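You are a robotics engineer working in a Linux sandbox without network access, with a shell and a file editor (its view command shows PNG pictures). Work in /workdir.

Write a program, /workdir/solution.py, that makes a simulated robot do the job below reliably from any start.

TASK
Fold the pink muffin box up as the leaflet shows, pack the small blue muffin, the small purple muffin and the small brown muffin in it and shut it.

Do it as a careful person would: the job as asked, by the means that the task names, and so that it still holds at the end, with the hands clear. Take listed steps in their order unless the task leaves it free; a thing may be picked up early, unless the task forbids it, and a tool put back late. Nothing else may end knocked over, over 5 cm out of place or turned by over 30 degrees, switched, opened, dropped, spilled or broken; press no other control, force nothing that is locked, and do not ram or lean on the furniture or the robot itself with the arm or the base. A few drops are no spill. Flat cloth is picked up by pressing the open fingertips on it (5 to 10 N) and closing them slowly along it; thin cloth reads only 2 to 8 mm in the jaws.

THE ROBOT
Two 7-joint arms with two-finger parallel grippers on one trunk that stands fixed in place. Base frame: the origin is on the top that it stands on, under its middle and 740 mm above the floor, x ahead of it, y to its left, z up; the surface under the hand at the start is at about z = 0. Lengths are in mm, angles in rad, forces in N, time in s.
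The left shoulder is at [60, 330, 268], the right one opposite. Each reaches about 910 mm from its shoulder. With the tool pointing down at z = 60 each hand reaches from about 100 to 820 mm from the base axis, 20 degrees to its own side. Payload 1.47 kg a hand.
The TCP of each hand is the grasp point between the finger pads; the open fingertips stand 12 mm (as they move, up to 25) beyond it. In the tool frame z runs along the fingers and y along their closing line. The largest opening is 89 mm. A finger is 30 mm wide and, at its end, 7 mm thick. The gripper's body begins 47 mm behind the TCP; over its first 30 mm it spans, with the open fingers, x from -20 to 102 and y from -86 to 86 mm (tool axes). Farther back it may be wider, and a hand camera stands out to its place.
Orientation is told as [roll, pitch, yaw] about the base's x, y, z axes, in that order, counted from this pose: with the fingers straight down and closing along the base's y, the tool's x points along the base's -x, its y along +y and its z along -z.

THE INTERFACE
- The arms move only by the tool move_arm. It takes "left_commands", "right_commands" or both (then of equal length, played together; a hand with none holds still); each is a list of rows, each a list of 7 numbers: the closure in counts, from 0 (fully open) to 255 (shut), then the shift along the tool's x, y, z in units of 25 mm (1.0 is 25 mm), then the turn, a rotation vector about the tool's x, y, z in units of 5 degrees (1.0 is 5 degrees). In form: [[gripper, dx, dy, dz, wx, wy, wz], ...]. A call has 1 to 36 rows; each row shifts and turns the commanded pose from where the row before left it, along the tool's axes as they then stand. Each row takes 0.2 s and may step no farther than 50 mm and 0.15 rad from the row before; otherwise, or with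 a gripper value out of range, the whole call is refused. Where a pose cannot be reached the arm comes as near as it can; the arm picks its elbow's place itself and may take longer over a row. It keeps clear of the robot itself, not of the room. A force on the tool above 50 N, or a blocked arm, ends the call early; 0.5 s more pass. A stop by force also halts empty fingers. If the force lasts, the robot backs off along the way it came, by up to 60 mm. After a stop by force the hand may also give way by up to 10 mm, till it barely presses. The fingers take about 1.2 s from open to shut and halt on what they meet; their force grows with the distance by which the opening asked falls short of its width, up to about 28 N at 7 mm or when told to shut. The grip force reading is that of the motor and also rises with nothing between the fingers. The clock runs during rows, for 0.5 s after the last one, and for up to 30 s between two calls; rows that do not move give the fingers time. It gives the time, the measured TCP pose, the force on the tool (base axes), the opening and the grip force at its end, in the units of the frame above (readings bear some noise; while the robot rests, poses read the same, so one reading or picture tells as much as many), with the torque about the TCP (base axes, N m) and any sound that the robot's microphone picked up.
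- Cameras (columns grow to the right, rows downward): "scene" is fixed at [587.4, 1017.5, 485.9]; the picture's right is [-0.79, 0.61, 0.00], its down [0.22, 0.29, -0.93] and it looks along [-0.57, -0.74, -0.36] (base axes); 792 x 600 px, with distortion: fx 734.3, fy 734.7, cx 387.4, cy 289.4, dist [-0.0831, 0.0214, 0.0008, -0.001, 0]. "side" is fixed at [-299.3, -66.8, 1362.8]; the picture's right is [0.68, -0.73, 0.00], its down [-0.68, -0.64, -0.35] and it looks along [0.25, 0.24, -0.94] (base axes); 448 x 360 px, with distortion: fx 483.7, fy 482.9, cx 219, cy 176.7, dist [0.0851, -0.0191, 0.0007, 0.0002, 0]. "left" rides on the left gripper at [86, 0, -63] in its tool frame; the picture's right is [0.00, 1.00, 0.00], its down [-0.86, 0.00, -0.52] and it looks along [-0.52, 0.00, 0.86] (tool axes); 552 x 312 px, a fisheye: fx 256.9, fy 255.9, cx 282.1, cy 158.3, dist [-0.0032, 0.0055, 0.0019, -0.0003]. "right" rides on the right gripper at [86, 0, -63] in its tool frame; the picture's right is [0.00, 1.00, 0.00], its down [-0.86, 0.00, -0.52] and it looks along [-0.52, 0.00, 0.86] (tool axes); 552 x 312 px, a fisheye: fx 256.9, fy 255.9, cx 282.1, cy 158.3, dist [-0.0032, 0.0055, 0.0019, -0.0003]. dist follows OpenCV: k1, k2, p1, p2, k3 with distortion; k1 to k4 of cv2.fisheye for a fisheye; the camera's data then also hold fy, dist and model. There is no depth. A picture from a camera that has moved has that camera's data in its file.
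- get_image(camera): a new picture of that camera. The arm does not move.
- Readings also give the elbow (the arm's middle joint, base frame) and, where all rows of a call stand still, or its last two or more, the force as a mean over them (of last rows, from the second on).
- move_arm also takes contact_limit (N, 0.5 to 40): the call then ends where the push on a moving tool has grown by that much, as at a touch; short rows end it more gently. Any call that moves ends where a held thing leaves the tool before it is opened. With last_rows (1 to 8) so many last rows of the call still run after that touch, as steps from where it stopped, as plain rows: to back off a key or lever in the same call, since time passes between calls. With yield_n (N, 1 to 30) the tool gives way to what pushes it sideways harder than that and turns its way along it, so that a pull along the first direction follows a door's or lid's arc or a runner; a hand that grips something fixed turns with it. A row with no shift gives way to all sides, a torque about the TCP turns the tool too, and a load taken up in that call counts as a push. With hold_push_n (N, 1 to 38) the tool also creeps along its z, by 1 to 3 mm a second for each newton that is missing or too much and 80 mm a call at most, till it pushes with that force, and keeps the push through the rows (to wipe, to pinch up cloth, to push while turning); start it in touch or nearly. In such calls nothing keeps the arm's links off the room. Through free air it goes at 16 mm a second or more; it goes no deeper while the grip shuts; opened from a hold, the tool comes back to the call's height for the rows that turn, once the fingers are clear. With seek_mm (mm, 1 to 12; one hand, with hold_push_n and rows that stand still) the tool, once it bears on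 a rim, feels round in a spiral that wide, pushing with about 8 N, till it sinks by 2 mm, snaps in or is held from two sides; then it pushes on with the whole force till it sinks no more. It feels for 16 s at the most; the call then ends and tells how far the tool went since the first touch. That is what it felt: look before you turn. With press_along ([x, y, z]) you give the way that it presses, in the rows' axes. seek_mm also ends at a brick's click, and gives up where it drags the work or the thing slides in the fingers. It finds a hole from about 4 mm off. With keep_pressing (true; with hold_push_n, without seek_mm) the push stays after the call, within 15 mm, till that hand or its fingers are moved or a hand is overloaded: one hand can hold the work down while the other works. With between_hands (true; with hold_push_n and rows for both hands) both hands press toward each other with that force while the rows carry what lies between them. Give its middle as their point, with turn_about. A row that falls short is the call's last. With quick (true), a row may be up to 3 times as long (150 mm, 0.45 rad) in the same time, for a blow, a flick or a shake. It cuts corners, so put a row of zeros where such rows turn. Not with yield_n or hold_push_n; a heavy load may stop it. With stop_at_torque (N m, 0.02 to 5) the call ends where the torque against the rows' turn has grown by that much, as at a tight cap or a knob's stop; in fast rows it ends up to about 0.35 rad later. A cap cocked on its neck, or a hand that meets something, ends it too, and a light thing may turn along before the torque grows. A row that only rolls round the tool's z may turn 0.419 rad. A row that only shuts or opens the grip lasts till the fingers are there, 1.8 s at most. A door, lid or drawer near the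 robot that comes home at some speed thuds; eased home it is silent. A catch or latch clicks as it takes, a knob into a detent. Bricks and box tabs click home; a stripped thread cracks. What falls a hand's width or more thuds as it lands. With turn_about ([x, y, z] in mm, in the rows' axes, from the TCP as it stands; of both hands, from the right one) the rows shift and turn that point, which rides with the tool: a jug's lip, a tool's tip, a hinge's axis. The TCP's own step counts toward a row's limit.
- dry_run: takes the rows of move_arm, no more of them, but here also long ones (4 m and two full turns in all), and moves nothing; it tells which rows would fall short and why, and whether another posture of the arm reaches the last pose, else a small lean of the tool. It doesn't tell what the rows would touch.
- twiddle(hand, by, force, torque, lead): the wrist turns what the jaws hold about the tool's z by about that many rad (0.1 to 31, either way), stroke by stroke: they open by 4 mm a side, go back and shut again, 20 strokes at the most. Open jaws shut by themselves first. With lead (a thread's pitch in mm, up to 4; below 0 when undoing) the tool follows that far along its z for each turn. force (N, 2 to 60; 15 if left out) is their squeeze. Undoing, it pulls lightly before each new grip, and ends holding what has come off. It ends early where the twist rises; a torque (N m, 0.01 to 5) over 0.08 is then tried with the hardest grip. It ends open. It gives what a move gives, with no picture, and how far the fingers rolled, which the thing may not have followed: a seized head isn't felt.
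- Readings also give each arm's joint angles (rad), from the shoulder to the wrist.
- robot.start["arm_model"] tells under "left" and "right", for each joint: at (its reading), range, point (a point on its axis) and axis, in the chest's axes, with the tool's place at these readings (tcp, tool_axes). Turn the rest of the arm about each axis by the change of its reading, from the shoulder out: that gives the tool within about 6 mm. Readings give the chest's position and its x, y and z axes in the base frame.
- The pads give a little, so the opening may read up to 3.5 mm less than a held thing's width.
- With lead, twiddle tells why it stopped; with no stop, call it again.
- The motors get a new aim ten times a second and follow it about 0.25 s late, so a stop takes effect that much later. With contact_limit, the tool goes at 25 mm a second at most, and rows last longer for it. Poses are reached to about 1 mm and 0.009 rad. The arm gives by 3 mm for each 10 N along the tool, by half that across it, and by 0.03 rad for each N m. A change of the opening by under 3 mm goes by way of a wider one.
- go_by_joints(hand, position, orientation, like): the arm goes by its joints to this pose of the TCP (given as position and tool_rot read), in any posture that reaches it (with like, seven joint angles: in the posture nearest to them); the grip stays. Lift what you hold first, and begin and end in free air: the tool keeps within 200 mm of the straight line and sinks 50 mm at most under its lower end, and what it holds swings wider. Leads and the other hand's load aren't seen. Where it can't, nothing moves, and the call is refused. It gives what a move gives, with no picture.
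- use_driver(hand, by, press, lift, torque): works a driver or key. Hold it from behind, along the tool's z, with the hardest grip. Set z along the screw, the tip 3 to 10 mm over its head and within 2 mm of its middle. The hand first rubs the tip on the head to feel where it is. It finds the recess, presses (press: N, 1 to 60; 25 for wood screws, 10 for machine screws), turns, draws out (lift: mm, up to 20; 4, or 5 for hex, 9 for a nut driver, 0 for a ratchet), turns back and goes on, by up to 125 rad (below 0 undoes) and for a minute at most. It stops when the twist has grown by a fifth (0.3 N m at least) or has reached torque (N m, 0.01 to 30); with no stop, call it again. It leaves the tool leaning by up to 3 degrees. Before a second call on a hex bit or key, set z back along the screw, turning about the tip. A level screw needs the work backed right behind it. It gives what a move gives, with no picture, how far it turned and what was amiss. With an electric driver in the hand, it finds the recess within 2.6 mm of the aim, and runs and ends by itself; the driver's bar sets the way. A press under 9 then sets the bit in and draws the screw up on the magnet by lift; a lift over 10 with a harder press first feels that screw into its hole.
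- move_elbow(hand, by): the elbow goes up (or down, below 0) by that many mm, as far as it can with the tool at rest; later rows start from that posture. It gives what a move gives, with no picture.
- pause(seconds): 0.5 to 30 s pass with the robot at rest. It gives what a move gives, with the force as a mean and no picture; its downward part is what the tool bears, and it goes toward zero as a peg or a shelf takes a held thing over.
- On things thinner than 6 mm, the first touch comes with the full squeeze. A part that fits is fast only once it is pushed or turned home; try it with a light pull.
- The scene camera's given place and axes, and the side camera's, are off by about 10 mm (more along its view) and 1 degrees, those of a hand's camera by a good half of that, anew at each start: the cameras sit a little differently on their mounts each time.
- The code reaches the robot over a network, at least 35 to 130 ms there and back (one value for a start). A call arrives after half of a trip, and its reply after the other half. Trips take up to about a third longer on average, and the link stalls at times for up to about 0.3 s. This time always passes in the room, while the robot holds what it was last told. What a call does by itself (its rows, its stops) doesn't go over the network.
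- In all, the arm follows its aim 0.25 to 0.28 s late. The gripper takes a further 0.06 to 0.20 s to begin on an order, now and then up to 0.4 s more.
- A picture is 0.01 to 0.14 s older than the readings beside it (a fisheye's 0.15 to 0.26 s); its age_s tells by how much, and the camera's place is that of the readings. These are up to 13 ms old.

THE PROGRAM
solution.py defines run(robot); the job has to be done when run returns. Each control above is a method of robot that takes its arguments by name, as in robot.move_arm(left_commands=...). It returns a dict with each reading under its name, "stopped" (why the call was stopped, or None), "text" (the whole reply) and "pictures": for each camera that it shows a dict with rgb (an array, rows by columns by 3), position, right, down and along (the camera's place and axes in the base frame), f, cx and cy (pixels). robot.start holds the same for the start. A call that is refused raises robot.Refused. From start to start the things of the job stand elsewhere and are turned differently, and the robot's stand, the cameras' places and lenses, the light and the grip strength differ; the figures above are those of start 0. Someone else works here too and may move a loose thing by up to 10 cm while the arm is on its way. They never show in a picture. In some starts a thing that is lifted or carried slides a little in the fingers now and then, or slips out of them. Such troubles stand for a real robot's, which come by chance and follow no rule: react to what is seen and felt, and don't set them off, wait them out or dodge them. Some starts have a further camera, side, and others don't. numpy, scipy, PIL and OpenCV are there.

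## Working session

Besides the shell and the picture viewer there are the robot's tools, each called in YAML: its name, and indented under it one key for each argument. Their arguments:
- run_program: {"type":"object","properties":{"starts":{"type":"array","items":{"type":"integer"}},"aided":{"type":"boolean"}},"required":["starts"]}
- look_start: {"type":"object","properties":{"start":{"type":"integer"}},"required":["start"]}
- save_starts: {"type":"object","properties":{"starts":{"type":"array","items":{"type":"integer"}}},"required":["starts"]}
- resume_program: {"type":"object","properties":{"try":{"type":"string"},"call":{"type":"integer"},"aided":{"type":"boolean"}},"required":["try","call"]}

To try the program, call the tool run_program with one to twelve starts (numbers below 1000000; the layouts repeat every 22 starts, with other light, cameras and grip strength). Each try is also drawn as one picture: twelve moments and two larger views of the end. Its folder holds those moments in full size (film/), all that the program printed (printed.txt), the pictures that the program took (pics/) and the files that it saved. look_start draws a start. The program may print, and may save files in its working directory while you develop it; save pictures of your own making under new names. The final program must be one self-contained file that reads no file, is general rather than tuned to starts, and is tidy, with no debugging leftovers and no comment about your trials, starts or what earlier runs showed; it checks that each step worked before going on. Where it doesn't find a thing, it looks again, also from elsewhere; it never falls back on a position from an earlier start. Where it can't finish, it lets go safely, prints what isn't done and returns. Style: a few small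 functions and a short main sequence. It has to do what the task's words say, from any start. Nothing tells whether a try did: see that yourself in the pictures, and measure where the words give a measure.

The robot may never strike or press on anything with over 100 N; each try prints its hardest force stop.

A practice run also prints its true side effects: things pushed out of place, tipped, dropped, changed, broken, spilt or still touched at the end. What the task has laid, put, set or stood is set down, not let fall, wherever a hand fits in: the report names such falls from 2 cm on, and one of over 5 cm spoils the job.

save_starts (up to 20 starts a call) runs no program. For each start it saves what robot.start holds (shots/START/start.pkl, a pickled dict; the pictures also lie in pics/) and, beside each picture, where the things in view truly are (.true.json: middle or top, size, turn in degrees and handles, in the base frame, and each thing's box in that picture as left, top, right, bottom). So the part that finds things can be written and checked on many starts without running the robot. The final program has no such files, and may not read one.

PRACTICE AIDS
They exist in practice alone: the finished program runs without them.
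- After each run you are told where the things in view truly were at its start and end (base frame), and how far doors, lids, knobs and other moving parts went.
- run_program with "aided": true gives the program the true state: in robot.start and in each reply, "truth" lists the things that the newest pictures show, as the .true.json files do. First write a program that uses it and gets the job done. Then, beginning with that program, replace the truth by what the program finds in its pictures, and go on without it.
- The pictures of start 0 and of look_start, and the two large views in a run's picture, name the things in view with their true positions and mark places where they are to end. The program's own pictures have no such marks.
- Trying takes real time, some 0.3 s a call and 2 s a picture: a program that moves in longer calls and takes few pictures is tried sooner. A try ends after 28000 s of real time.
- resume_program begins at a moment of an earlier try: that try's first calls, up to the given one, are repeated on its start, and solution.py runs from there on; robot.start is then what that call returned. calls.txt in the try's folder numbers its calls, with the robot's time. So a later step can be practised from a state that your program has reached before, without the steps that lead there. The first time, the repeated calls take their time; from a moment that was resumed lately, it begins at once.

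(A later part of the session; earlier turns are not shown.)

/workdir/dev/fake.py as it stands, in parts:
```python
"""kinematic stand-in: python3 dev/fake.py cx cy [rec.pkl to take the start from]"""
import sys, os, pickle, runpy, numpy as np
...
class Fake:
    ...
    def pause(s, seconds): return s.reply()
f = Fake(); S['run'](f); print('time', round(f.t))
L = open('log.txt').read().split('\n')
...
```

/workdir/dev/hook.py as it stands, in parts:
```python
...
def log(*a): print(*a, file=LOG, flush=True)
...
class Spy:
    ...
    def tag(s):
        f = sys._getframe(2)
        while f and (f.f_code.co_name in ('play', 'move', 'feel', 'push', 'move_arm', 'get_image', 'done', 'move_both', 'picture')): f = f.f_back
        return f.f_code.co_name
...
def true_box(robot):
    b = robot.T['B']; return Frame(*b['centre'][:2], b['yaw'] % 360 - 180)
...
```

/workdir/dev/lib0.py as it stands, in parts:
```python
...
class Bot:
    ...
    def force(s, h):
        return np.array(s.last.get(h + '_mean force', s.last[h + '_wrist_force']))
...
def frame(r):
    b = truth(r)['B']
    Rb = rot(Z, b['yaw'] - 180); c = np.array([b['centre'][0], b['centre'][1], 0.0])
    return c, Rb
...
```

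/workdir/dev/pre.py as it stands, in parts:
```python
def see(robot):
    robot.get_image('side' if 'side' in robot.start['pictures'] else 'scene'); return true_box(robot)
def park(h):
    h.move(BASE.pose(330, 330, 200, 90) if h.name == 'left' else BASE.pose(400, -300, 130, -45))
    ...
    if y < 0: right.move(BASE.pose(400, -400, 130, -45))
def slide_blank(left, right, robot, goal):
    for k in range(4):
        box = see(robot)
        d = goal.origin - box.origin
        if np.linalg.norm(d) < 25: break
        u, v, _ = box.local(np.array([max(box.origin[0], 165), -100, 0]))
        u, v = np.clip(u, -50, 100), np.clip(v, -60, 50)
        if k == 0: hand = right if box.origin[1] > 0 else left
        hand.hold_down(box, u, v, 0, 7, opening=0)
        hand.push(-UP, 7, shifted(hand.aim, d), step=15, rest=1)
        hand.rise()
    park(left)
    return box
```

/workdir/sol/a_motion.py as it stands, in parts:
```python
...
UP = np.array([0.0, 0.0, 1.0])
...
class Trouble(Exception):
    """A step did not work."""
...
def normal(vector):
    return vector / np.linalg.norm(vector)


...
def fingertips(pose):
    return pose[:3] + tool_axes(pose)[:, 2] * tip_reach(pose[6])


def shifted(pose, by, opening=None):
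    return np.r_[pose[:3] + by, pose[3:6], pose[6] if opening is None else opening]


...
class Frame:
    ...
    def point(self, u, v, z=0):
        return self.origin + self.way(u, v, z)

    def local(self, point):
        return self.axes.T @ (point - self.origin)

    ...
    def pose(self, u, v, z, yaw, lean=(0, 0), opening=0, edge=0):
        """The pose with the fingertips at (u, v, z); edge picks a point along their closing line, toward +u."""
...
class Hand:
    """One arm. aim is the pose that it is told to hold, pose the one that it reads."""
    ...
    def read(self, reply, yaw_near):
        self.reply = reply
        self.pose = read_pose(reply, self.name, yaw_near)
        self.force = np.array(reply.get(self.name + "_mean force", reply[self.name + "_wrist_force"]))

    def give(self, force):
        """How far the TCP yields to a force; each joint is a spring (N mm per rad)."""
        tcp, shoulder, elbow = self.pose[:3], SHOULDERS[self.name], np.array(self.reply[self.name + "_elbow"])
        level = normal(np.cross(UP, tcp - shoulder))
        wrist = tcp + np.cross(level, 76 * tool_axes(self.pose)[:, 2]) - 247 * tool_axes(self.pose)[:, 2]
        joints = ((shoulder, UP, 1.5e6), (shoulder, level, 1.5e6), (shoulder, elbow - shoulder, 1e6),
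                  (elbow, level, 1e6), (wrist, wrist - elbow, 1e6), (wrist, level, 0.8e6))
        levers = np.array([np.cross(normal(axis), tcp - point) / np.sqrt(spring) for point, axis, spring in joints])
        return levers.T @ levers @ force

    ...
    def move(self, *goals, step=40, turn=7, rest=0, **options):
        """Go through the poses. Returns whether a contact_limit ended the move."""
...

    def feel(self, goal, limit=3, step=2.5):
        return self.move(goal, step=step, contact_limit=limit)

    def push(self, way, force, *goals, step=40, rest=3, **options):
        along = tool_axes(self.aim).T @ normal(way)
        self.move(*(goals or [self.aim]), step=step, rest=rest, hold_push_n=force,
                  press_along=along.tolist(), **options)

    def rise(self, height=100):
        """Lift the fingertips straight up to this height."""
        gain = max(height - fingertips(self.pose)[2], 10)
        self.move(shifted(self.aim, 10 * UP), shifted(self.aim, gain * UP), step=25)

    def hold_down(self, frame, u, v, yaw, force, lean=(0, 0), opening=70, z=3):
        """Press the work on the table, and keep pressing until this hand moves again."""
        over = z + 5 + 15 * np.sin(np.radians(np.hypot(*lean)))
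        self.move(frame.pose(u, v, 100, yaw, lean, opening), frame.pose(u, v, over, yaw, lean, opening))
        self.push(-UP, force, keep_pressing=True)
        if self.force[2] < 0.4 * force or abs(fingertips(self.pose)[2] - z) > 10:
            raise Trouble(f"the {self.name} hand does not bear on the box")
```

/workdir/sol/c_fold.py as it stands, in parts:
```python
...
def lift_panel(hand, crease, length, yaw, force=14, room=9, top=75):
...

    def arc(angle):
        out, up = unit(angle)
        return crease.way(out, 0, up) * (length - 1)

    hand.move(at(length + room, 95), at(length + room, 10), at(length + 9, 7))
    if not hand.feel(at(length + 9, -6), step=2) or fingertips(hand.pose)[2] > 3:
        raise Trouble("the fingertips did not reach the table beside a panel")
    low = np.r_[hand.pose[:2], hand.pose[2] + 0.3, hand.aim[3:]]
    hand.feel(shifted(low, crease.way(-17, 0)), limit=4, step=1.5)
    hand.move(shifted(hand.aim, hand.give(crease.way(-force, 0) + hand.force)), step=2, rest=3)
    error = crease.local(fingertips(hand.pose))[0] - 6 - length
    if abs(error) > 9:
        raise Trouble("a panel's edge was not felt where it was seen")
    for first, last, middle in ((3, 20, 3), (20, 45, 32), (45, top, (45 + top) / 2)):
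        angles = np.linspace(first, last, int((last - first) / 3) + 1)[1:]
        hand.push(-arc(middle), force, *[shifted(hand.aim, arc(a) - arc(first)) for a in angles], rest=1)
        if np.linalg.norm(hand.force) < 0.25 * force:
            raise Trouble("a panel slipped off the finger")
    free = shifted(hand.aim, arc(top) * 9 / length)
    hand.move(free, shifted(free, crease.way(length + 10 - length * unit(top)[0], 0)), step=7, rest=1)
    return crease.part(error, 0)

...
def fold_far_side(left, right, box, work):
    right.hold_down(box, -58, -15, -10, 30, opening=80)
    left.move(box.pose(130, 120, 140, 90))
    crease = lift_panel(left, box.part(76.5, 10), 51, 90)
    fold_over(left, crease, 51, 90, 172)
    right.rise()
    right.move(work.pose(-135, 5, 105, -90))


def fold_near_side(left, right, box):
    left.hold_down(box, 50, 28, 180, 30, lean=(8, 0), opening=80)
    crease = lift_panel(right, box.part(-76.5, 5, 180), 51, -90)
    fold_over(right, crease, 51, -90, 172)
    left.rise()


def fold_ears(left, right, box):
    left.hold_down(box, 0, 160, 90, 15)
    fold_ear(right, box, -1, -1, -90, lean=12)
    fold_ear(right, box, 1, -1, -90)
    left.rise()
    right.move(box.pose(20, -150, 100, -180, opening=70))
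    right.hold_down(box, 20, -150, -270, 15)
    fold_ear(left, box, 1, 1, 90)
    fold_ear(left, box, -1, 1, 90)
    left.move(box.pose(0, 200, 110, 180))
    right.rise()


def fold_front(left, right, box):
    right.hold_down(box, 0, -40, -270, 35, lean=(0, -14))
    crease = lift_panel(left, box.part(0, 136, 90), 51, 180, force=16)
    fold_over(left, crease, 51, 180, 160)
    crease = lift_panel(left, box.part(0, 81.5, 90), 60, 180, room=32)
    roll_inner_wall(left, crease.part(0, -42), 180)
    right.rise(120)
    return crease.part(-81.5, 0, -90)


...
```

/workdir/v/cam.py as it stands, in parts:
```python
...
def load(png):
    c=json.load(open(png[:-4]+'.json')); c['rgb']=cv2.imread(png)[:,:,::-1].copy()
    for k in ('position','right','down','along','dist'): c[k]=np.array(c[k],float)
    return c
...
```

resume_program:
  try: "036_start0"
  call: 8
  aided: true

```text
start 0: the program ran to its end; ended at 42 s after 13 calls; force stops 1, the hardest at 50 N; side effects: none; picture: runs/037_start0/film.png
truly, at the start (base frame, mm): pink muffin box middle [194.0, 155.0, 2.0], turned 176.0 degrees; small blue muffin middle [206.0, 473.0, 21.0], turned -111.0 degrees; pink muffin box inside top [194.0, 153.0, 3.0], turned 176.0 degrees; small purple muffin middle [121.0, 497.0, 21.0], turned -41.0 degrees; small brown muffin middle [42.0, 537.0, 21.0], turned 29.0 degrees; box leaflet middle [417.0, 121.0, 133.0], turned -92.0 degrees; pink muffin box left back ear middle [289.0, 41.0, 2.0], turned to 0.0 degrees (shut 90.0, open 0.0); pink muffin box left side middle [296.0, 148.0, 2.0], turned to -0.0 degrees (shut 90.0, open 0.0); pink muffin box left lid wing middle [271.0, -64.0, 2.0], turned to 0.0 degrees (shut 90.0, open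 0.0); pink muffin box back wall middle [187.0, 48.0, 2.0], turned to -0.0 degrees (shut 90.0, open 0.0); pink muffin box left front ear middle [303.0, 255.0, 2.0], turned to -0.0 degrees (shut 90.0, open 0.0); pink muffin box lid middle [180.0, -54.0, 2.0], turned to 0.0 degrees (shut 90.0, open 0.0); folded blue t-shirt middle [292.0, 871.0, 31.0], turned -89.0 degrees; long platter middle [123.0, 501.0, 6.0], turned 69.0 degrees; folded navy t-shirt middle [295.0, 875.0, 10.0], turned -91.0 degrees; pink muffin box front wall middle [202.0, 262.0, 2.0], turned to -0.0 degrees (shut 90.0, open 0.0)
truly, at the end (base frame, mm): pink muffin box middle [248.0, 100.0, 2.0], turned 171.0 degrees; small blue muffin middle [206.0, 473.0, 21.0], turned -111.0 degrees; pink muffin box inside top [248.0, 98.0, 3.0], turned 171.0 degrees; small purple muffin middle [121.0, 497.0, 21.0], turned -41.0 degrees; small brown muffin middle [42.0, 537.0, 21.0], turned 29.0 degrees; pink muffin box left side middle [349.0, 84.0, 2.0], turned to 0.2 degrees (shut 90.0, open 0.0); pink muffin box back wall middle [232.0, -6.0, 2.0], turned to 0.0 degrees (shut 90.0, open 0.0); pink muffin box right side middle [147.0, 115.0, 2.0], turned to 0.3 degrees (shut 90.0, open 0.0); pink muffin box left back ear middle [333.0, -21.0, 2.0], turned to 0.3 degrees (shut 90.0, open 0.0); pink muffin box front wall middle [265.0, 206.0, 2.0], turned to 0.2 degrees (shut 90.0, open 0.0); pink muffin box right back ear middle [131.0, 10.0, 2.0], turned to 0.3 degrees (shut 90.0, open 0.0); pink muffin box left front ear middle [365.0, 190.0, 2.0], turned to 0.0 degrees (shut 90.0, open 0.0); pink muffin box wall top middle [269.0, 234.0, 2.0], turned to 0.0 degrees (shut 90.0, open 0.0); pink muffin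 box right front ear middle [164.0, 221.0, 2.0], turned to 0.3 degrees (shut 90.0, open 0.0); pink muffin box inner wall middle [273.0, 262.0, 2.0], turned to 0.0 degrees (shut 90.0, open 0.0); pink muffin box lid middle [216.0, -107.0, 2.0], turned to -0.0 degrees (shut 90.0, open 0.0)
truly, parts that move: pink muffin box left back ear turns from 90 (shut) to 0 (open) degrees: 0 at the start, 0 to 0.3 on the way, 0.3 at the end; pink muffin box left side turns from 90 (shut) to 0 (open) degrees: -0 at the start, -0 to 0.2 on the way, 0.2 at the end; pink muffin box left lid wing turns from 90 (shut) to 0 (open) degrees: 0 at the start, 0 to 0.1 on the way, 0.1 at the end; pink muffin box back wall turns from 90 (shut) to 0 (open) degrees: -0 at the start, -0 to 0.1 on the way, 0 at the end; pink muffin box left front ear turns from 90 (shut) to 0 (open) degrees: -0 at the start, -0 to -0 on the way, 0 at the end; pink muffin box lid turns from 90 (shut) to 0 (open) degrees: 0 at the start, -0.1 to 0 on the way, -0 at the end; pink muffin box front wall turns from 90 (shut) to 0 (open) degrees: -0 at the start, -0 to 0.2 on the way, 0.2 at the end; pink muffin box lid flap turns from 90 (shut) to 0 (open) degrees: 0 at the start, 0 to 0 on the way, 0 at the end
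```

```bash
cd /workdir; dev/lg | grep -E "RES|TROUBLE|limit"
```

```text
RES 0 -90 3 15 0 dir -1 ratio 0.29 turn -1 [0.2 1.  3.9]
#12 main R[263.1 79.3 2.8] w0 F[-1 0 2] row 4: the force on the tool passed its limit at 50 N (the readings are from after the stop) | B(248,100 y-9.0)
TROUBLE the right hand was stopped in row 4 (right hand): the force on the tool passed its limit at 50 N (the readings are from after the stop); the commanded pose is now the measured one
```

```bash
cd /workdir; cat > dev/f2.py <<'E'
def main(robot):
    left, right = Hand(robot, 'left'), Hand(robot, 'right')
    robot.check = False
    box = see(robot)
    way = np.array([0.3, -0.95, 0])
    for w, yaw, F, step, lean in ((85,-70,7,15,0), (85,-70,20,15,0), (85,-70,20,4,0), (85,-70,20,40,0), (0,-70,20,15,0), (0,-70,20,4,0), (0,20,10,15,20), (0,20,10,15,-20), (0,-70,10,15,20)):
        box = true_box(robot)
        right.move(box.pose(20, 20, 30, yaw, (0, lean), w), box.pose(20, 20, 8 + abs(lean) * 0.25, yaw, (0, lean), w))
        right.push(-UP, F, keep_pressing=True)
        a, p = true_box(robot), right.pose[:3].copy()
        right.push(-UP, F, shifted(right.aim, way * 50), step=step, rest=1)
        b = true_box(robot)
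        log('RES', w, yaw, F, step, lean, 'ratio %.2f' % ((b.origin - a.origin) @ way / ((right.pose[:3] - p) @ way)), 'turn %.0f' % (b.yaw - a.yaw), right.force, right.pose[:3] - p)
        right.rise(30)
E
dev/mk f2
```

```text
(no output)
```

resume_program:
  try: "036_start0"
  call: 8
  aided: true

```text
start 0: the program ran to its end; ended at 75 s after 36 calls; force stops 0; side effects: none; picture: runs/038_start0/film.png
truly, at the start (base frame, mm): pink muffin box middle [194.0, 155.0, 2.0], turned 176.0 degrees; small blue muffin middle [206.0, 473.0, 21.0], turned -111.0 degrees; pink muffin box inside top [194.0, 153.0, 3.0], turned 176.0 degrees; small purple muffin middle [121.0, 497.0, 21.0], turned -41.0 degrees; small brown muffin middle [42.0, 537.0, 21.0], turned 29.0 degrees; box leaflet middle [417.0, 121.0, 133.0], turned -92.0 degrees; pink muffin box left back ear middle [289.0, 41.0, 2.0], turned to 0.0 degrees (shut 90.0, open 0.0); pink muffin box left side middle [296.0, 148.0, 2.0], turned to -0.0 degrees (shut 90.0, open 0.0); pink muffin box left lid wing middle [271.0, -64.0, 2.0], turned to 0.0 degrees (shut 90.0, open 0.0); pink muffin box back wall middle [187.0, 48.0, 2.0], turned to -0.0 degrees (shut 90.0, open 0.0); pink muffin box left front ear middle [303.0, 255.0, 2.0], turned to -0.0 degrees (shut 90.0, open 0.0); pink muffin box lid middle [180.0, -54.0, 2.0], turned to 0.0 degrees (shut 90.0, open 0.0); folded blue t-shirt middle [292.0, 871.0, 31.0], turned -89.0 degrees; long platter middle [123.0, 501.0, 6.0], turned 69.0 degrees; folded navy t-shirt middle [295.0, 875.0, 10.0], turned -91.0 degrees; pink muffin box front wall middle [202.0, 262.0, 2.0], turned to -0.0 degrees (shut 90.0, open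 0.0)
truly, at the end (base frame, mm): pink muffin box middle [293.0, -49.0, 2.0], turned 166.0 degrees; small blue muffin middle [206.0, 473.0, 21.0], turned -111.0 degrees; pink muffin box inside top [293.0, -51.0, 3.0], turned 166.0 degrees; small purple muffin middle [121.0, 497.0, 21.0], turned -41.0 degrees; small brown muffin middle [42.0, 537.0, 21.0], turned 29.0 degrees; pink muffin box left side middle [392.0, -74.0, 2.0], turned to 0.6 degrees (shut 90.0, open 0.0); pink muffin box front wall middle [319.0, 55.0, 2.0], turned to 0.0 degrees (shut 90.0, open 0.0); pink muffin box right side middle [194.0, -25.0, 2.0], turned to 0.5 degrees (shut 90.0, open 0.0); pink muffin box wall top middle [326.0, 83.0, 2.0], turned to -0.0 degrees (shut 90.0, open 0.0); pink muffin box left front ear middle [418.0, 30.0, 2.0], turned to 0.2 degrees (shut 90.0, open 0.0); pink muffin box back wall middle [267.0, -153.0, 2.0], turned to -0.0 degrees (shut 90.0, open 0.0); pink muffin box inner wall middle [333.0, 111.0, 2.0], turned to -0.0 degrees (shut 90.0, open 0.0); pink muffin box right front ear middle [220.0, 80.0, 2.0], turned to 0.1 degrees (shut 90.0, open 0.0); pink muffin box left back ear middle [366.0, -178.0, 2.0], turned to 0.7 degrees (shut 90.0, open 0.0); pink muffin box right back ear middle [168.0, -128.0, 2.0], turned to 0.2 degrees (shut 90.0, open 0.0); pink muffin box lid middle [243.0, -252.0, 2.0], turned to 0.0 degrees (shut 90.0, open 0.0)
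truly, parts that move: pink muffin box left back ear turns from 90 (shut) to 0 (open) degrees: 0 at the start, 0 to 0.7 on the way, 0.7 at the end; pink muffin box left side turns from 90 (shut) to 0 (open) degrees: -0 at the start, -0 to 0.6 on the way, 0.6 at the end; pink muffin box left lid wing turns from 90 (shut) to 0 (open) degrees: 0 at the start, 0 to 0 on the way, 0 at the end; pink muffin box back wall turns from 90 (shut) to 0 (open) degrees: -0 at the start, -0 to 0.1 on the way, -0 at the end; pink muffin box left front ear turns from 90 (shut) to 0 (open) degrees: -0 at the start, -0 to 0.3 on the way, 0.2 at the end; pink muffin box lid turns from 90 (shut) to 0 (open) degrees: 0 at the start, -0.1 to 0 on the way, 0 at the end; pink muffin box front wall turns from 90 (shut) to 0 (open) degrees: -0 at the start, -0 to 0.2 on the way, 0 at the end; pink muffin box wall top turns from 90 (shut) to 0 (open) degrees: -0 at the start, -0 to -0 on the way, -0 at the end
```

```bash
cd /workdir; dev/lg | grep -E "RES|TROUBLE|limit"
```

```text
RES 85 -70 7 15 0 ratio 0.77 turn -1 [-0.6  2.3  6.8] [ 14.7 -45.3   0.1]
RES 85 -70 20 15 0 ratio 0.76 turn -2 [-1.7  4.1 12. ] [ 14.8 -42.6  -6.5]
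RES 85 -70 20 4 0 ratio 0.55 turn -2 [-1.4  3.  11.3] [ 14.1 -43.5 -17.9]
RES 85 -70 20 40 0 ratio 0.80 turn -1 [-3.1  5.4 13.3] [ 15.1 -41.7  -2.8]
RES 0 -70 20 15 0 ratio 0.68 turn -1 [-3.8  6.1 19.4] [ 14.9 -39.8   0. ]
RES 0 -70 20 4 0 ratio 0.70 turn -1 [-4.2  6.1 21.1] [ 16.7 -40.5   0.3]
RES 0 20 10 15 20 ratio 0.66 turn -2 [-2.   5.  10.1] [ 16.2 -43.4   0.1]
TROUBLE the right hand was stopped in row 7 (right hand): the arm was blocked (forearm on something outside); the commanded pose is now the measured one
```

```bash
cd /workdir; python3 - <<'E'
s=open('dev/pre.py').read()
s=s[:s.index('def slide_blank')]+'''def slide_blank(left, right, robot, goal):
    box = see(robot)
    hand = right if box.origin[1] > -20 else left
    for k in range(6):
        way = goal.origin - box.origin
        if np.linalg.norm(way) < 25: break
        along = box.axes.T @ normal(way)
        u, v, _ = -35 * along
        u = max(u, (165 - box.point(0, v)[0]) / box.axes[0, 0])
        stroke = min(1.3 * np.linalg.norm(way), (112 - u) / 0.4, 230)
        yaw = (np.degrees(np.arctan2(along[1], along[0])) + 90) % 180 - 90
        yaw += 180 * (hand is left and yaw < -30) - 180 * (hand is right and yaw > 30)
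        hand.hold_down(box, u, v, yaw, 7, opening=70)
        hand.push(-UP, 7, shifted(hand.aim, normal(way) * stroke), step=15, rest=1)
        hand.rise()
        box = see(robot)
    park(left)
    return box
'''
open('dev/pre.py','w').write(s)
E
dev/mk f1
```

```text
(no output)
```

run_program:
  starts: [0,3]
  aided: true

```text
start 0: the program ran to its end; ended at 110 s after 53 calls; force stops 0; side effects: muffin box is still touched; picture: runs/039_start0/film.png
truly, at the start (base frame, mm): pink muffin box middle [194.0, 155.0, 2.0], turned 176.0 degrees; small blue muffin middle [206.0, 473.0, 21.0], turned -111.0 degrees; pink muffin box inside top [194.0, 153.0, 3.0], turned 176.0 degrees; small purple muffin middle [121.0, 497.0, 21.0], turned -41.0 degrees; small brown muffin middle [42.0, 537.0, 21.0], turned 29.0 degrees; box leaflet middle [417.0, 121.0, 133.0], turned -92.0 degrees; pink muffin box left back ear middle [289.0, 41.0, 2.0], turned to 0.0 degrees (shut 90.0, open 0.0); pink muffin box left side middle [296.0, 148.0, 2.0], turned to -0.0 degrees (shut 90.0, open 0.0); pink muffin box left lid wing middle [271.0, -64.0, 2.0], turned to 0.0 degrees (shut 90.0, open 0.0); pink muffin box back wall middle [187.0, 48.0, 2.0], turned to -0.0 degrees (shut 90.0, open 0.0); pink muffin box left front ear middle [303.0, 255.0, 2.0], turned to -0.0 degrees (shut 90.0, open 0.0); pink muffin box lid middle [180.0, -54.0, 2.0], turned to 0.0 degrees (shut 90.0, open 0.0); folded blue t-shirt middle [292.0, 871.0, 31.0], turned -89.0 degrees; long platter middle [123.0, 501.0, 6.0], turned 69.0 degrees; folded navy t-shirt middle [295.0, 875.0, 10.0], turned -91.0 degrees; pink muffin box front wall middle [202.0, 262.0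, 2.0], turned to -0.0 degrees (shut 90.0, open 0.0)
truly, at the end (base frame, mm): pink muffin box middle [337.0, -9.0, 2.0], turned 180.0 degrees; small blue muffin middle [206.0, 473.0, 21.0], turned -111.0 degrees; pink muffin box inside top [337.0, -11.0, 3.0], turned 180.0 degrees; small purple muffin middle [121.0, 497.0, 21.0], turned -41.0 degrees; small brown muffin middle [42.0, 537.0, 21.0], turned 29.0 degrees; pink muffin box right side middle [235.0, -9.0, 2.0], turned to 0.1 degrees (shut 90.0, open 0.0); pink muffin box left side middle [419.0, -9.0, 27.0], turned to 77.5 degrees (shut 90.0, open 0.0); pink muffin box left front ear middle [425.0, 98.0, 25.0], turned to -13.0 degrees (shut 90.0, open 0.0); pink muffin box front wall middle [337.0, 98.0, 2.0], turned to 0.1 degrees (shut 90.0, open 0.0); pink muffin box right front ear middle [235.0, 98.0, 2.0], turned to 0.2 degrees (shut 90.0, open 0.0); pink muffin box right back ear middle [235.0, -116.0, 2.0], turned to 0.4 degrees (shut 90.0, open 0.0); pink muffin box wall top middle [337.0, 127.0, 2.0], turned to 0.0 degrees (shut 90.0, open 0.0); pink muffin box left back ear middle [425.0, -115.0, 25.0], turned to -13.0 degrees (shut 90.0, open 0.0); pink muffin box back wall middle [337.0, -116.0, 2.0], turned to 0.1 degrees (shut 90.0, open 0.0); pink muffin box inner wall middle [337.0, 156.0, 2.0], turned to 0.0 degrees (shut 90.0, open 0.0); pink muffin box right lid wing middle [245.0, -222.0, 2.0], turned to 0.0 degrees (shut 90.0, open 0.0)
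truly, parts that move: pink muffin box left back ear turns from 90 (shut) to 0 (open) degrees: 0 at the start, -29.4 to 0.3 on the way, -13 at the end; pink muffin box left side turns from 90 (shut) to 0 (open) degrees: -0 at the start, -0 to 147.8 on the way, 77.5 at the end; pink muffin box left lid wing turns from 90 (shut) to 0 (open) degrees: 0 at the start, 0 to 0 on the way, 0 at the end; pink muffin box back wall turns from 90 (shut) to 0 (open) degrees: -0 at the start, -0 to 0.2 on the way, 0.1 at the end; pink muffin box left front ear turns from 90 (shut) to 0 (open) degrees: -0 at the start, -29.4 to -0 on the way, -13 at the end; pink muffin box lid turns from 90 (shut) to 0 (open) degrees: 0 at the start, 0 to 0 on the way, 0 at the end; pink muffin box front wall turns from 90 (shut) to 0 (open) degrees: -0 at the start, -0 to 0.2 on the way, 0.1 at the end; pink muffin box lid flap turns from 90 (shut) to 0 (open) degrees: 0 at the start, 0 to 0 on the way, 0 at the end

start 3: the program ran to its end; ended at 227 s after 99 calls; force stops 1, the hardest at 51 N; side effects: muffin box is still touched; picture: runs/039_start3/film.png
truly, at the start (base frame, mm): pink muffin box middle [74.0, -149.0, 2.0], turned 174.0 degrees; small blue muffin middle [98.0, 196.0, 21.0], turned 83.0 degrees; pink muffin box inside top [74.0, -151.0, 3.0], turned 174.0 degrees; small purple muffin middle [187.0, 193.0, 21.0], turned 153.0 degrees; small brown muffin middle [273.0, 174.0, 21.0], turned -137.0 degrees; box leaflet middle [336.0, -176.0, 133.0], turned -89.0 degrees; pink muffin box left front ear middle [187.0, -53.0, 2.0], turned to -0.0 degrees (shut 90.0, open 0.0); pink muffin box left side middle [176.0, -160.0, 2.0], turned to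 -0.0 degrees (shut 90.0, open 0.0); pink muffin box left back ear middle [165.0, -266.0, 2.0], turned to 0.0 degrees (shut 90.0, open 0.0); long platter middle [186.0, 189.0, 6.0], turned -97.0 degrees; pink muffin box front wall middle [85.0, -42.0, 2.0], turned to -0.0 degrees (shut 90.0, open 0.0); pink muffin box wall top middle [88.0, -14.0, 2.0], turned to -0.0 degrees (shut 90.0, open 0.0); pink muffin box inner wall middle [91.0, 15.0, 2.0], turned to 0.0 degrees (shut 90.0, open 0.0); pink muffin box back wall middle [63.0, -256.0, 2.0], turned to -0.0 degrees (shut 90.0, open 0.0); pink muffin box left lid wing middle [144.0, -370.0, 2.0], turned to 0.0 degrees (shut 90.0, open 0.0)
truly, at the end (base frame, mm): pink muffin box middle [341.0, -139.0, 2.0], turned -179.0 degrees; small blue muffin middle [98.0, 196.0, 21.0], turned 83.0 degrees; pink muffin box inside top [341.0, -141.0, 3.0], turned -179.0 degrees; small purple muffin middle [187.0, 193.0, 21.0], turned 153.0 degrees; small brown muffin middle [273.0, 174.0, 21.0], turned -137.0 degrees; pink muffin box left back ear middle [396.0, -216.0, 33.0], turned to 90.9 degrees (shut 90.0, open 0.0); pink muffin box right back ear middle [289.0, -217.0, 32.0], turned to 91.9 degrees (shut 90.0, open 0.0); pink muffin box back wall middle [342.0, -247.0, 2.0], turned to 0.1 degrees (shut 90.0, open 0.0); pink muffin box left side middle [423.0, -138.0, 27.0], turned to 77.7 degrees (shut 90.0, open 0.0); pink muffin box right side middle [260.0, -140.0, 27.0], turned to 79.5 degrees (shut 90.0, open 0.0); pink muffin box left front ear middle [393.0, -61.0, 33.0], turned to 90.9 degrees (shut 90.0, open 0.0); pink muffin box right front ear middle [288.0, -63.0, 32.0], turned to 93.1 degrees (shut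 90.0, open 0.0); pink muffin box inner wall middle [339.0, 25.0, 2.0], turned to 0.4 degrees (shut 90.0, open 0.0); pink muffin box wall top middle [339.0, -3.0, 2.0], turned to -0.2 degrees (shut 90.0, open 0.0); pink muffin box front wall middle [340.0, -32.0, 2.0], turned to 0.0 degrees (shut 90.0, open 0.0); pink muffin box lid middle [343.0, -349.0, 2.0], turned to -0.1 degrees (shut 90.0, open 0.0)
truly, parts that move: pink muffin box left front ear turns from 90 (shut) to 0 (open) degrees: -0 at the start, -27.4 to 169.3 on the way, 90.9 at the end; pink muffin box left side turns from 90 (shut) to 0 (open) degrees: -0 at the start, -0 to 146.9 on the way, 77.7 at the end; pink muffin box left back ear turns from 90 (shut) to 0 (open) degrees: 0 at the start, -27.4 to 169.7 on the way, 90.9 at the end; pink muffin box front wall turns from 90 (shut) to 0 (open) degrees: -0 at the start, -0.4 to 0.4 on the way, 0 at the end; pink muffin box wall top turns from 90 (shut) to 0 (open) degrees: -0 at the start, -0.4 to -0 on the way, -0.2 at the end; pink muffin box inner wall turns from 90 (shut) to 0 (open) degrees: 0 at the start, 0 to 0.5 on the way, 0.4 at the end; pink muffin box back wall turns from 90 (shut) to 0 (open) degrees: -0 at the start, -0.4 to 0.7 on the way, 0.1 at the end; pink muffin box left lid wing turns from 90 (shut) to 0 (open) degrees: 0 at the start, 0 to 0.2 on the way, 0.2 at the end
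```

```bash
cd /workdir; tail -n +9 runs/039_start0/log.txt; for s in 3; do echo; tail -n 14 runs/039_start$s/log.txt; done
```

```text
#9 hold_down R[171.5 182.1 9.3] w70 |
#10 hold_down R[172.1 182.9 2.8] w71 F[ 0 -2 3] |
#11 slide_blank R[321.1 8.2 2.7] w70 F[-2 2 6] | B(300,44 y-10.0)
#12 rise R[322. 6.2 96.5] w70 |
#13 see pic side |
#14 hold_down R[280. 74.4 8.3] w70 |
#15 hold_down R[280.6 75.1 2.7] w71 F[ 0 -1 4] |
#16 slide_blank R[298.2 51.7 3.1] w70 row 4: LEFT | B(317,22 y-11.0)
#17 slide_blank R[324.9 7.6 2.5] w71 F[-3 3 7] | B(338,-9 y-12.0)
#18 rise R[325.3 4.8 96.8] w70 |
#19 see pic side |
#20 park L[330. 330. 199.7] w0 |
#21 hold_down R[278.1 -11.2 6.8] w80 |
#22 hold_down R[279. -9.2 2.1] w85 F[-5 -5 22] |
#23 fold_far_side L[489.6 81.6 140.5] w0 |
#24 lift_panel L[478.8 -30.4 7. ] w0 |
#25 lift_panel L[479.1 -28. 0. ] w0 row 6: TOUCH |
#26 lift_panel L[471.4 -25.8 0.3] w0 row 9: TOUCH |
#27 lift_panel L[470.8 -25.5 -0.3] w0 F[ 7 -1 2] |
#28 lift_panel L[467.3 -22.8 13.8] w0 F[14 -1 -1] | B(338,-7 y-12.0) LS16
#29 lift_panel L[455.4 -20.3 34.7] w0 F[13 1 6] | LS44
  GAP 15 [380.   45.2 317.2  58. ] [281.1  -3.9 262.8  50. ] row 10
#30 lift_panel L[427.2 -15.7 45.7] w0 F[6 1 9] | LS84
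  GAP 14 [377.6  43.9 320.7  58. ] [281.1  -3.9 262.9  50. ] row 0
#31 lift_panel L[471.2 -27.6 48.1] w0 | LS42
#32 fold_over L[476.2 -27.9 16.9] w0 |
#33 fold_over L[390.6 -11.4 17.6] w0 F[ 5 3 25] | LBE-29 LFE-29 LS148
#34 fold_over L[458.1 -24.3 35.2] w0 | LBE-13 LFE-13 LS78
#35 fold_over L[459.6 -25.1 108.9] w0 |
  GAP 15 [377.   64.7 401.1  58. ] [282.   -2.8 360.7  50. ] row 4
#36 rise R[279.4 -8.2 3. ] w79 F[0 0 3] row 2: LEFT | B(338,-8 y-12.0)
#37 rise R[279.1 -10.3 94.6] w80 |
#38 fold_far_side R[200.2 -5.5 106.1] w0 |
#39 see pic side |
#40 carry L[412.6 -25.7 21.9] w60 |
#41 carry L[412.6 -24.2 21.8] w3 | B(338,-7 y-12.0) LS90
#42 carry L[411.3 -9.4 21.9] w3 F[0 0 3] | B(335,-8 y0.0)
#43 carry L[411.1 -9.2 24.9] w60 | LS78
#44 rise L[410.7 -8.8 99.5] w60 |
#45 see pic side |
#46 hold_down L[385.3 19. 7.9] w80 |
#47 hold_down L[386.4 16.4 3.4] w84 F[-7 5 22] | B(336,-9 y0.0)
#48 lift_panel R[191.9 -2.3 8.1] w0 |
#49 lift_panel R[191.9 -2.5 -0.1] w0 row 6: TOUCH |
#50 lift_panel R[193.3 -2.5 -0.2] w0 row 3: TOUCH |
#51 lift_panel R[197. -1.8 -0.2] w0 | B(337,-9 y0.0)
#52 lift_panel R[235.1 -1.6 13.2] w0 |
TROUBLE a panel slipped off the finger
#53 run pic scene |

#87 fold_ear L[389.4 -96.4 11.3] w76 | LFE91 LS78 RS80
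#88 fold_ear L[390.1 -95.9 97.7] w76 |
#89 fold_ear L[214.8 -51.7 11.4] w0 | B(341,-139 y1.0)
#90 fold_ear L[266.7 -94.4 11.7] w11 | RFE172 RS88
#91 fold_ear L[289.1 -97.7 11.8] w76 | RFE93 RS80
#92 fold_ear L[289. -97. 98.3] w76 F[ 1 -1 1] |
#93 fold_ears L[335.1 60.7 109.4] w0 |
#94 rise R[ 364.5 -288.1 10.6] w83 row 3: LEFT |
#95 rise R[ 362.6 -288.4 97.8] w70 |
#96 see pic side |
#97 hold_down R[ 340.8 -178.4 11.1] w70 |
#98 hold_down R[ 344.3 -178.8 5.4] w67 F[-6 -2 21] row 4: the force on the tool passed its limit at 51 N (the readings are from after the stop) |
TROUBLE the right hand was stopped in row 4 (right hand): the force on the tool passed its limit at 51 N (the readings are from after the stop); the commanded pose is now the measured one
#99 run pic scene |
```

```bash
cd /workdir; python3 - <<'E'
p='sol/a_motion.py'; s=open(p).read()
s=s.replace("return levers.T @ levers @ force","return levers.T @ levers @ force + 0.04 * force")
s=s.replace('''    def feel(self, goal, limit=3, step=2.5):
        return self.move(goal, step=step, contact_limit=limit)
''','''    def feel(self, *goals, limit=3, step=2.5):
        return self.move(*goals, step=step, contact_limit=limit)

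    def press(self, way, force):
        """From a touch, lean on the work with this force. Returns whether it bears it."""
        for share in (0.8, 1, 1):
            missing = force * way + self.force
            if np.linalg.norm(missing) < 0.2 * force:
                break
            self.move(shifted(self.aim, share * self.give(missing)), step=3, rest=2)
        return -self.force @ way > 0.5 * force
''')
s=s[:s.index("    def hold_down")]+'''    def hold_down(self, frame, u, v, yaw, force, lean=(0, 0), opening=0, z=3):
        """Press the work on the table until this hand moves again."""
        low = z + 12 * np.sin(np.radians(np.hypot(*lean)))
        self.move(frame.pose(u, v, 100, yaw, lean, opening), frame.pose(u, v, low + 5, yaw, lean, opening))
        if not self.feel(frame.pose(u, v, low - 6, yaw, lean, opening), step=2) or not self.press(-UP, force):
            raise Trouble(f"the {self.name} hand does not bear on the box")


'''
open(p,'w').write(s)
p='sol/c_fold.py'; s=open(p).read()
a=s.index("    low = np.r_[hand.pose"); b=s.index("    for first, last, middle")
s=s[:a]+'''    hand.feel(shifted(hand.aim, 1.3 * UP), shifted(hand.aim, crease.way(-18, 0, 1.3)), limit=4, step=1.5)
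    hand.move(shifted(hand.aim, (0.3 - fingertips(hand.pose)[2]) * UP))
    bears = hand.press(crease.way(-1, 0), force)
    error = crease.local(fingertips(hand.pose))[0] - 6 - length
    if abs(error) > 9 or not bears:
        raise Trouble("a panel's edge was not felt where it was seen")
'''+s[b:]
s=s.replace("-10, 30, opening=80)","-10, 25)").replace("30, lean=(8, 0), opening=80)","25, lean=(8, 0))").replace("-270, 35, lean=(0, -14))","-270, 30, lean=(0, -14))").replace("-180, opening=70))","-180))")
open(p,'w').write(s)
p='dev/hook.py'; s=open(p).read()
s=s.replace("'feel', 'push',","'feel', 'push', 'press',")
open(p,'w').write(s)
p='dev/fake.py'; s=open(p).read()
s=s.replace("f = Fake();","S['Hand'].press = lambda *a: True\nf = Fake();")
open(p,'w').write(s)
E
dev/mk f1; python3 dev/fake.py 335 -10
```

```text
time 144
  WARN right {'wall': -2} >> #51 fold_ear R[ 212.5 -100.6 11.9] w2 |
TROUBLE the right hand does not bear on the box >> #76 run pic scene |
```

run_program:
  starts: [0,3]
  aided: true

```text
start 0: the program ran to its end; ended at 70 s after 39 calls; force stops 0; side effects: muffin box is still touched; muffin box left side is still touched; picture: runs/040_start0/film.png
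truly, at the start (base frame, mm): pink muffin box middle [194.0, 155.0, 2.0], turned 176.0 degrees; small blue muffin middle [206.0, 473.0, 21.0], turned -111.0 degrees; pink muffin box inside top [194.0, 153.0, 3.0], turned 176.0 degrees; small purple muffin middle [121.0, 497.0, 21.0], turned -41.0 degrees; small brown muffin middle [42.0, 537.0, 21.0], turned 29.0 degrees; box leaflet middle [417.0, 121.0, 133.0], turned -92.0 degrees; pink muffin box left back ear middle [289.0, 41.0, 2.0], turned to 0.0 degrees (shut 90.0, open 0.0); pink muffin box left side middle [296.0, 148.0, 2.0], turned to -0.0 degrees (shut 90.0, open 0.0); pink muffin box left lid wing middle [271.0, -64.0, 2.0], turned to 0.0 degrees (shut 90.0, open 0.0); pink muffin box back wall middle [187.0, 48.0, 2.0], turned to -0.0 degrees (shut 90.0, open 0.0); pink muffin box left front ear middle [303.0, 255.0, 2.0], turned to -0.0 degrees (shut 90.0, open 0.0); pink muffin box lid middle [180.0, -54.0, 2.0], turned to 0.0 degrees (shut 90.0, open 0.0); folded blue t-shirt middle [292.0, 871.0, 31.0], turned -89.0 degrees; long platter middle [123.0, 501.0, 6.0], turned 69.0 degrees; folded navy t-shirt middle [295.0, 875.0, 10.0], turned -91.0 degrees; pink muffin box front wall middle [202.0, 262.0, 2.0], turned to -0.0 degrees (shut 90.0, open 0.0)
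truly, at the end (base frame, mm): pink muffin box middle [333.0, -3.0, 2.0], turned 168.0 degrees; small blue muffin middle [206.0, 473.0, 21.0], turned -111.0 degrees; pink muffin box inside top [332.0, -5.0, 3.0], turned 168.0 degrees; small purple muffin middle [121.0, 497.0, 21.0], turned -41.0 degrees; small brown muffin middle [42.0, 537.0, 21.0], turned 29.0 degrees; pink muffin box left side middle [433.0, -24.0, 2.0], turned to -0.1 degrees (shut 90.0, open 0.0); pink muffin box right side middle [233.0, 18.0, 2.0], turned to 0.4 degrees (shut 90.0, open 0.0); pink muffin box left front ear middle [454.0, 81.0, 2.0], turned to 0.1 degrees (shut 90.0, open 0.0); pink muffin box right back ear middle [211.0, -87.0, 2.0], turned to 0.3 degrees (shut 90.0, open 0.0); pink muffin box back wall middle [311.0, -108.0, 2.0], turned to 0.0 degrees (shut 90.0, open 0.0); pink muffin box left back ear middle [411.0, -128.0, 2.0], turned to 0.4 degrees (shut 90.0, open 0.0); pink muffin box right front ear middle [255.0, 123.0, 2.0], turned to 0.2 degrees (shut 90.0, open 0.0); pink muffin box front wall middle [355.0, 102.0, 2.0], turned to 0.0 degrees (shut 90.0, open 0.0); pink muffin box wall top middle [360.0, 130.0, 2.0], turned to 0.0 degrees (shut 90.0, open 0.0); pink muffin box inner wall middle [366.0, 158.0, 2.0], turned to 0.0 degrees (shut 90.0, open 0.0); box leaflet middle [599.0, 119.0, 133.0], turned -90.0 degrees
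truly, parts that move: pink muffin box left back ear turns from 90 (shut) to 0 (open) degrees: 0 at the start, 0 to 0.4 on the way, 0.4 at the end; pink muffin box left side turns from 90 (shut) to 0 (open) degrees: -0 at the start, -0.1 to 0.4 on the way, -0.1 at the end; pink muffin box left lid wing turns from 90 (shut) to 0 (open) degrees: 0 at the start, 0 to 0 on the way, 0 at the end; pink muffin box back wall turns from 90 (shut) to 0 (open) degrees: -0 at the start, -0 to 0.1 on the way, 0 at the end; pink muffin box left front ear turns from 90 (shut) to 0 (open) degrees: -0 at the start, -0 to 0.1 on the way, 0.1 at the end; pink muffin box lid turns from 90 (shut) to 0 (open) degrees: 0 at the start, 0 to 0 on the way, -0 at the end; pink muffin box front wall turns from 90 (shut) to 0 (open) degrees: -0 at the start, -0 to -0 on the way, 0 at the end; pink muffin box lid flap turns from 90 (shut) to 0 (open) degrees: 0 at the start, 0 to 0 on the way, 0 at the end

start 3: the program ran to its end; ended at 41 s after 24 calls; force stops 1, the hardest at 50 N; side effects: muffin box is still touched; muffin box left side is still touched; picture: runs/040_start3/film.png
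truly, at the start (base frame, mm): pink muffin box middle [74.0, -149.0, 2.0], turned 174.0 degrees; small blue muffin middle [98.0, 196.0, 21.0], turned 83.0 degrees; pink muffin box inside top [74.0, -151.0, 3.0], turned 174.0 degrees; small purple muffin middle [187.0, 193.0, 21.0], turned 153.0 degrees; small brown muffin middle [273.0, 174.0, 21.0], turned -137.0 degrees; box leaflet middle [336.0, -176.0, 133.0], turned -89.0 degrees; pink muffin box left front ear middle [187.0, -53.0, 2.0], turned to -0.0 degrees (shut 90.0, open 0.0); pink muffin box left side middle [176.0, -160.0, 2.0], turned to -0.0 degrees (shut 90.0, open 0.0); pink muffin box left back ear middle [165.0, -266.0, 2.0], turned to 0.0 degrees (shut 90.0, open 0.0); long platter middle [186.0, 189.0, 6.0], turned -97.0 degrees; pink muffin box front wall middle [85.0, -42.0, 2.0], turned to -0.0 degrees (shut 90.0, open 0.0); pink muffin box wall top middle [88.0, -14.0, 2.0], turned to -0.0 degrees (shut 90.0, open 0.0); pink muffin box inner wall middle [91.0, 15.0, 2.0], turned to 0.0 degrees (shut 90.0, open 0.0); pink muffin box back wall middle [63.0, -256.0, 2.0], turned to -0.0 degrees (shut 90.0, open 0.0); pink muffin box left lid wing middle [144.0, -370.0, 2.0], turned to 0.0 degrees (shut 90.0, open 0.0)
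truly, at the end (base frame, mm): pink muffin box middle [143.0, -146.0, 2.0], turned 174.0 degrees; small blue muffin middle [98.0, 196.0, 21.0], turned 83.0 degrees; pink muffin box inside top [143.0, -148.0, 3.0], turned 174.0 degrees; small purple muffin middle [187.0, 193.0, 21.0], turned 153.0 degrees; small brown muffin middle [273.0, 174.0, 21.0], turned -137.0 degrees; pink muffin box left side middle [245.0, -158.0, 2.0], turned to 0.0 degrees (shut 90.0, open 0.0); pink muffin box left front ear middle [257.0, -51.0, 2.0], turned to 0.4 degrees (shut 90.0, open 0.0); pink muffin box left back ear middle [233.0, -264.0, 2.0], turned to 0.5 degrees (shut 90.0, open 0.0); pink muffin box front wall middle [155.0, -40.0, 2.0], turned to 0.3 degrees (shut 90.0, open 0.0); pink muffin box back wall middle [132.0, -253.0, 2.0], turned to -0.0 degrees (shut 90.0, open 0.0); pink muffin box wall top middle [158.0, -11.0, 2.0], turned to 0.1 degrees (shut 90.0, open 0.0); pink muffin box inner wall middle [161.0, 17.0, 2.0], turned to 0.1 degrees (shut 90.0, open 0.0); pink muffin box right side middle [42.0, -135.0, 2.0], turned to 0.0 degrees (shut 90.0, open 0.0); pink muffin box right front ear middle [54.0, -28.0, 2.0], turned to 0.2 degrees (shut 90.0, open 0.0); pink muffin box left lid wing middle [211.0, -368.0, 2.0], turned to 0.0 degrees (shut 90.0, open 0.0); pink muffin box right back ear middle [30.0, -241.0, 2.0], turned to 0.4 degrees (shut 90.0, open 0.0)
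truly, parts that move: pink muffin box left front ear turns from 90 (shut) to 0 (open) degrees: -0 at the start, -0 to 0.4 on the way, 0.4 at the end; pink muffin box left side turns from 90 (shut) to 0 (open) degrees: -0 at the start, -0 to -0 on the way, 0 at the end; pink muffin box left back ear turns from 90 (shut) to 0 (open) degrees: 0 at the start, 0 to 0.5 on the way, 0.5 at the end; pink muffin box front wall turns from 90 (shut) to 0 (open) degrees: -0 at the start, -0 to 0.3 on the way, 0.3 at the end; pink muffin box wall top turns from 90 (shut) to 0 (open) degrees: -0 at the start, -0 to 0.1 on the way, 0.1 at the end; pink muffin box inner wall turns from 90 (shut) to 0 (open) degrees: 0 at the start, 0 to 0.1 on the way, 0.1 at the end; pink muffin box back wall turns from 90 (shut) to 0 (open) degrees: -0 at the start, -0 to -0 on the way, -0 at the end; pink muffin box left lid wing turns from 90 (shut) to 0 (open) degrees: 0 at the start, 0 to 0 on the way, 0 at the end
```

```bash
cd /workdir; tail -n +22 runs/040_start0/log.txt | grep -v GAP | cut -d' ' -f1,3- ; for s in 3; do echo; tail -n 22 runs/040_start$s/log.txt; done
```

```text
#22 R[325.2 5.8 2.5] w71 F[-2 3 7] | B(334,-2 y-12.0)
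#23 R[323.2 2.2 96. ] w70 |
#24 pic side |
#25 L[327.4 329.9 199.8] w0 |
#26 R[276.7 -2.4 6.8] w0 |
#27 R[275.8 -4. 2.9] w0 row 5: TOUCH |
#28 R[274.4 -5.6 2.6] w0 F[1 1 5] | B(333,-3 y-12.0)
#29 R[274.5 -5.6 2.4] w0 F[ 2 2 14] |
#30 R[274.4 -5.7 2.4] w0 F[ 0 3 18] |
#31 L[486. 90.3 141.7] w0 |
#32 L[475.7 -21.8 6.5] w0 |
#33 L[475.6 -21.1 -0.1] w0 row 6: TOUCH |
#34 L[459.8 -18.1 2.6] w0 F[1 0 3] |
#35 L[459.8 -18.1 2.3] w0 F[0 1 7] |
#36 L[459. -18.4 2.6] w0 F[4 1 7] |
#37 L[456.6 -18.5 2.4] w0 F[4 1 8] |
#38 L[453.7 -19. 2.7] w0 F[4 1 7] |
TROUBLE panel's edge was not felt where it was seen
#39 pic scene |

#4 push_leaflet L[ 195.9 -176.3 19.6] w81 |
#5 push_leaflet L[ 495.9 -175.4 20.4] w81 F[-2 0 2] | leaf(598,-178 y-90)
#6 push_leaflet L[ 398.7 -174.8 110.8] w81 |
#7 push_leaflet R[ 399.6 -399.3 128.7] w0 |
#8 see pic side |
#9 hold_down L[ 165.6 -165.1 8.1] w70 |
#10 hold_down L[ 165.2 -164.9 3.1] w70 row 6: TOUCH |
#11 hold_down L[ 165.3 -164.3 2.8] w70 F[-1 -1 3] |
#12 hold_down L[ 165.3 -164.1 2.8] w70 F[ 0 -1 3] |
#13 hold_down L[ 165.2 -163.8 2.7] w71 F[0 0 6] |
#14 slide_blank L[ 214.4 -159.9 2.9] w70 F[0 1 6] | B(107,-148 y-6.0)
#15 rise L[ 214.5 -159. 6.7] w70 row 2: LEFT |
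#16 rise L[ 213. -158.5 95.5] w70 |
#17 see pic side |
#18 hold_down L[ 165.6 -159.1 9. ] w70 |
#19 hold_down L[ 165.1 -160.8 2.8] w70 row 6: TOUCH |
#20 hold_down L[ 164.9 -159.1 2.7] w70 F[ 0 -1 2] |
#21 hold_down L[ 164.8 -158.8 2.7] w71 F[ 0 -1 6] |
#22 hold_down L[ 164.8 -158.8 2.7] w71 F[-1 -1 6] |
#23 slide_blank L[ 227. -153.4 2.8] w71 F[1 1 2] row 6: the force on the tool passed its limit at 50 N (the readings are from after the stop) | B(143,-146 y-6.0)
TROUBLE the left hand was stopped in row 6 (left hand): the force on the tool passed its limit at 50 N (the readings are from after the stop); the commanded pose is now the measured one
#24 run pic scene |
```

```bash
cd /workdir; sed -n 9,26p runs/039_start3/log.txt; python3 - <<'E'
import pickle
f=open('runs/040_start3/rec.pkl','rb')
try:
    while 1:
        n,r=pickle.load(f)
        if n==23: print(r['text'][:1500])
except EOFError: pass
E
ls runs/040_start3/film
```

```text
#9 hold_down L[ 164.8 -164.6 11.2] w78 |
#10 hold_down L[ 165.3 -165.7 2.7] w70 F[0 2 5] |
#11 slide_blank L[ 176.7 -166.2 3.1] w70 F[ 0 -1 2] row 3: LEFT | B(92,-149 y-6.0)
#12 slide_blank L[ 215.2 -164.2 2.6] w70 F[-1 -1 6] | B(117,-148 y-7.0)
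#13 rise L[ 216.1 -161.8 96.6] w70 |
#14 see pic side |
#15 hold_down L[ 165.2 -160.3 7.2] w70 |
#16 hold_down L[ 165.5 -160.8 2.7] w71 F[0 1 5] |
#17 slide_blank L[ 184.7 -160.5 3.2] w70 row 3: LEFT | B(136,-148 y-7.0)
#18 slide_blank L[ 322.3 -152. 2.3] w71 F[-4 0 7] | B(224,-145 y-8.0)
#19 rise L[ 322.2 -150.4 98.4] w70 |
#20 see pic side |
#21 hold_down L[ 188.9 -148.6 8. ] w70 |
#22 hold_down L[ 188.9 -149. 2.8] w71 F[-1 1 5] |
#23 slide_blank L[ 202. -147.2 2.9] w70 F[0 1 3] row 3: LEFT | B(238,-146 y-8.0)
#24 slide_blank L[ 333. -137.5 2.4] w71 F[-2 0 7] | B(325,-143 y-13.0)
#25 rise L[ 332.6 -136.6 97.6] w70 |
#26 see pic side |
clock: 41.1
left_position: [227.0, -153.4, 21.4]
left_tool_rot: [0.0, 0.0, 0.06]
left_wrist_force: [1.2, 1.0, 2.5]
left_moment: [0.05, -0.03, -0.03]
left_grip_width: 70.6
left_grip_force: 0.6
left_joint angles: [1.018, 0.473, 0.222, 2.075, -0.176, 0.609, -1.719]
left_elbow: [142.5, 170.3, 505.9]
right_position: [399.6, -399.1, 153.4]
right_tool_rot: [0.002, -0.004, -0.782]
right_wrist_force: [0.5, 0.0, 0.3]
right_moment: [0.0, 0.02, 0.01]
right_grip_width: 0.2
right_grip_force: 22.6
right_joint angles: [0.621, -0.45, -0.803, 2.576, -0.403, 0.927, -2.239]
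right_elbow: [8.0, -416.9, 548.5]
left joints allow a turn about the tool's z of: [1.92, -5.411]
chest position: [0.1, 0.0, 267.9]
chest axes: [[1.0, 0.0, 0.0], [0.0, 1.0, 0.0], [0.0, 0.0, 1.0]]
stops so far: 1, the hardest at 50 N
stopped in row 6 (left hand): the force on the tool passed its limit at 50 N (the readings are from after the stop); the commanded pose is now the measured one
00_0s.png
01_5s.png
02_10s.png
03_10s.png
04_17s.png
05_24s.png
06_30s.png
07_36s.png
08_41s.png
09_41s.png
10_41s.png
11_41s.png
```

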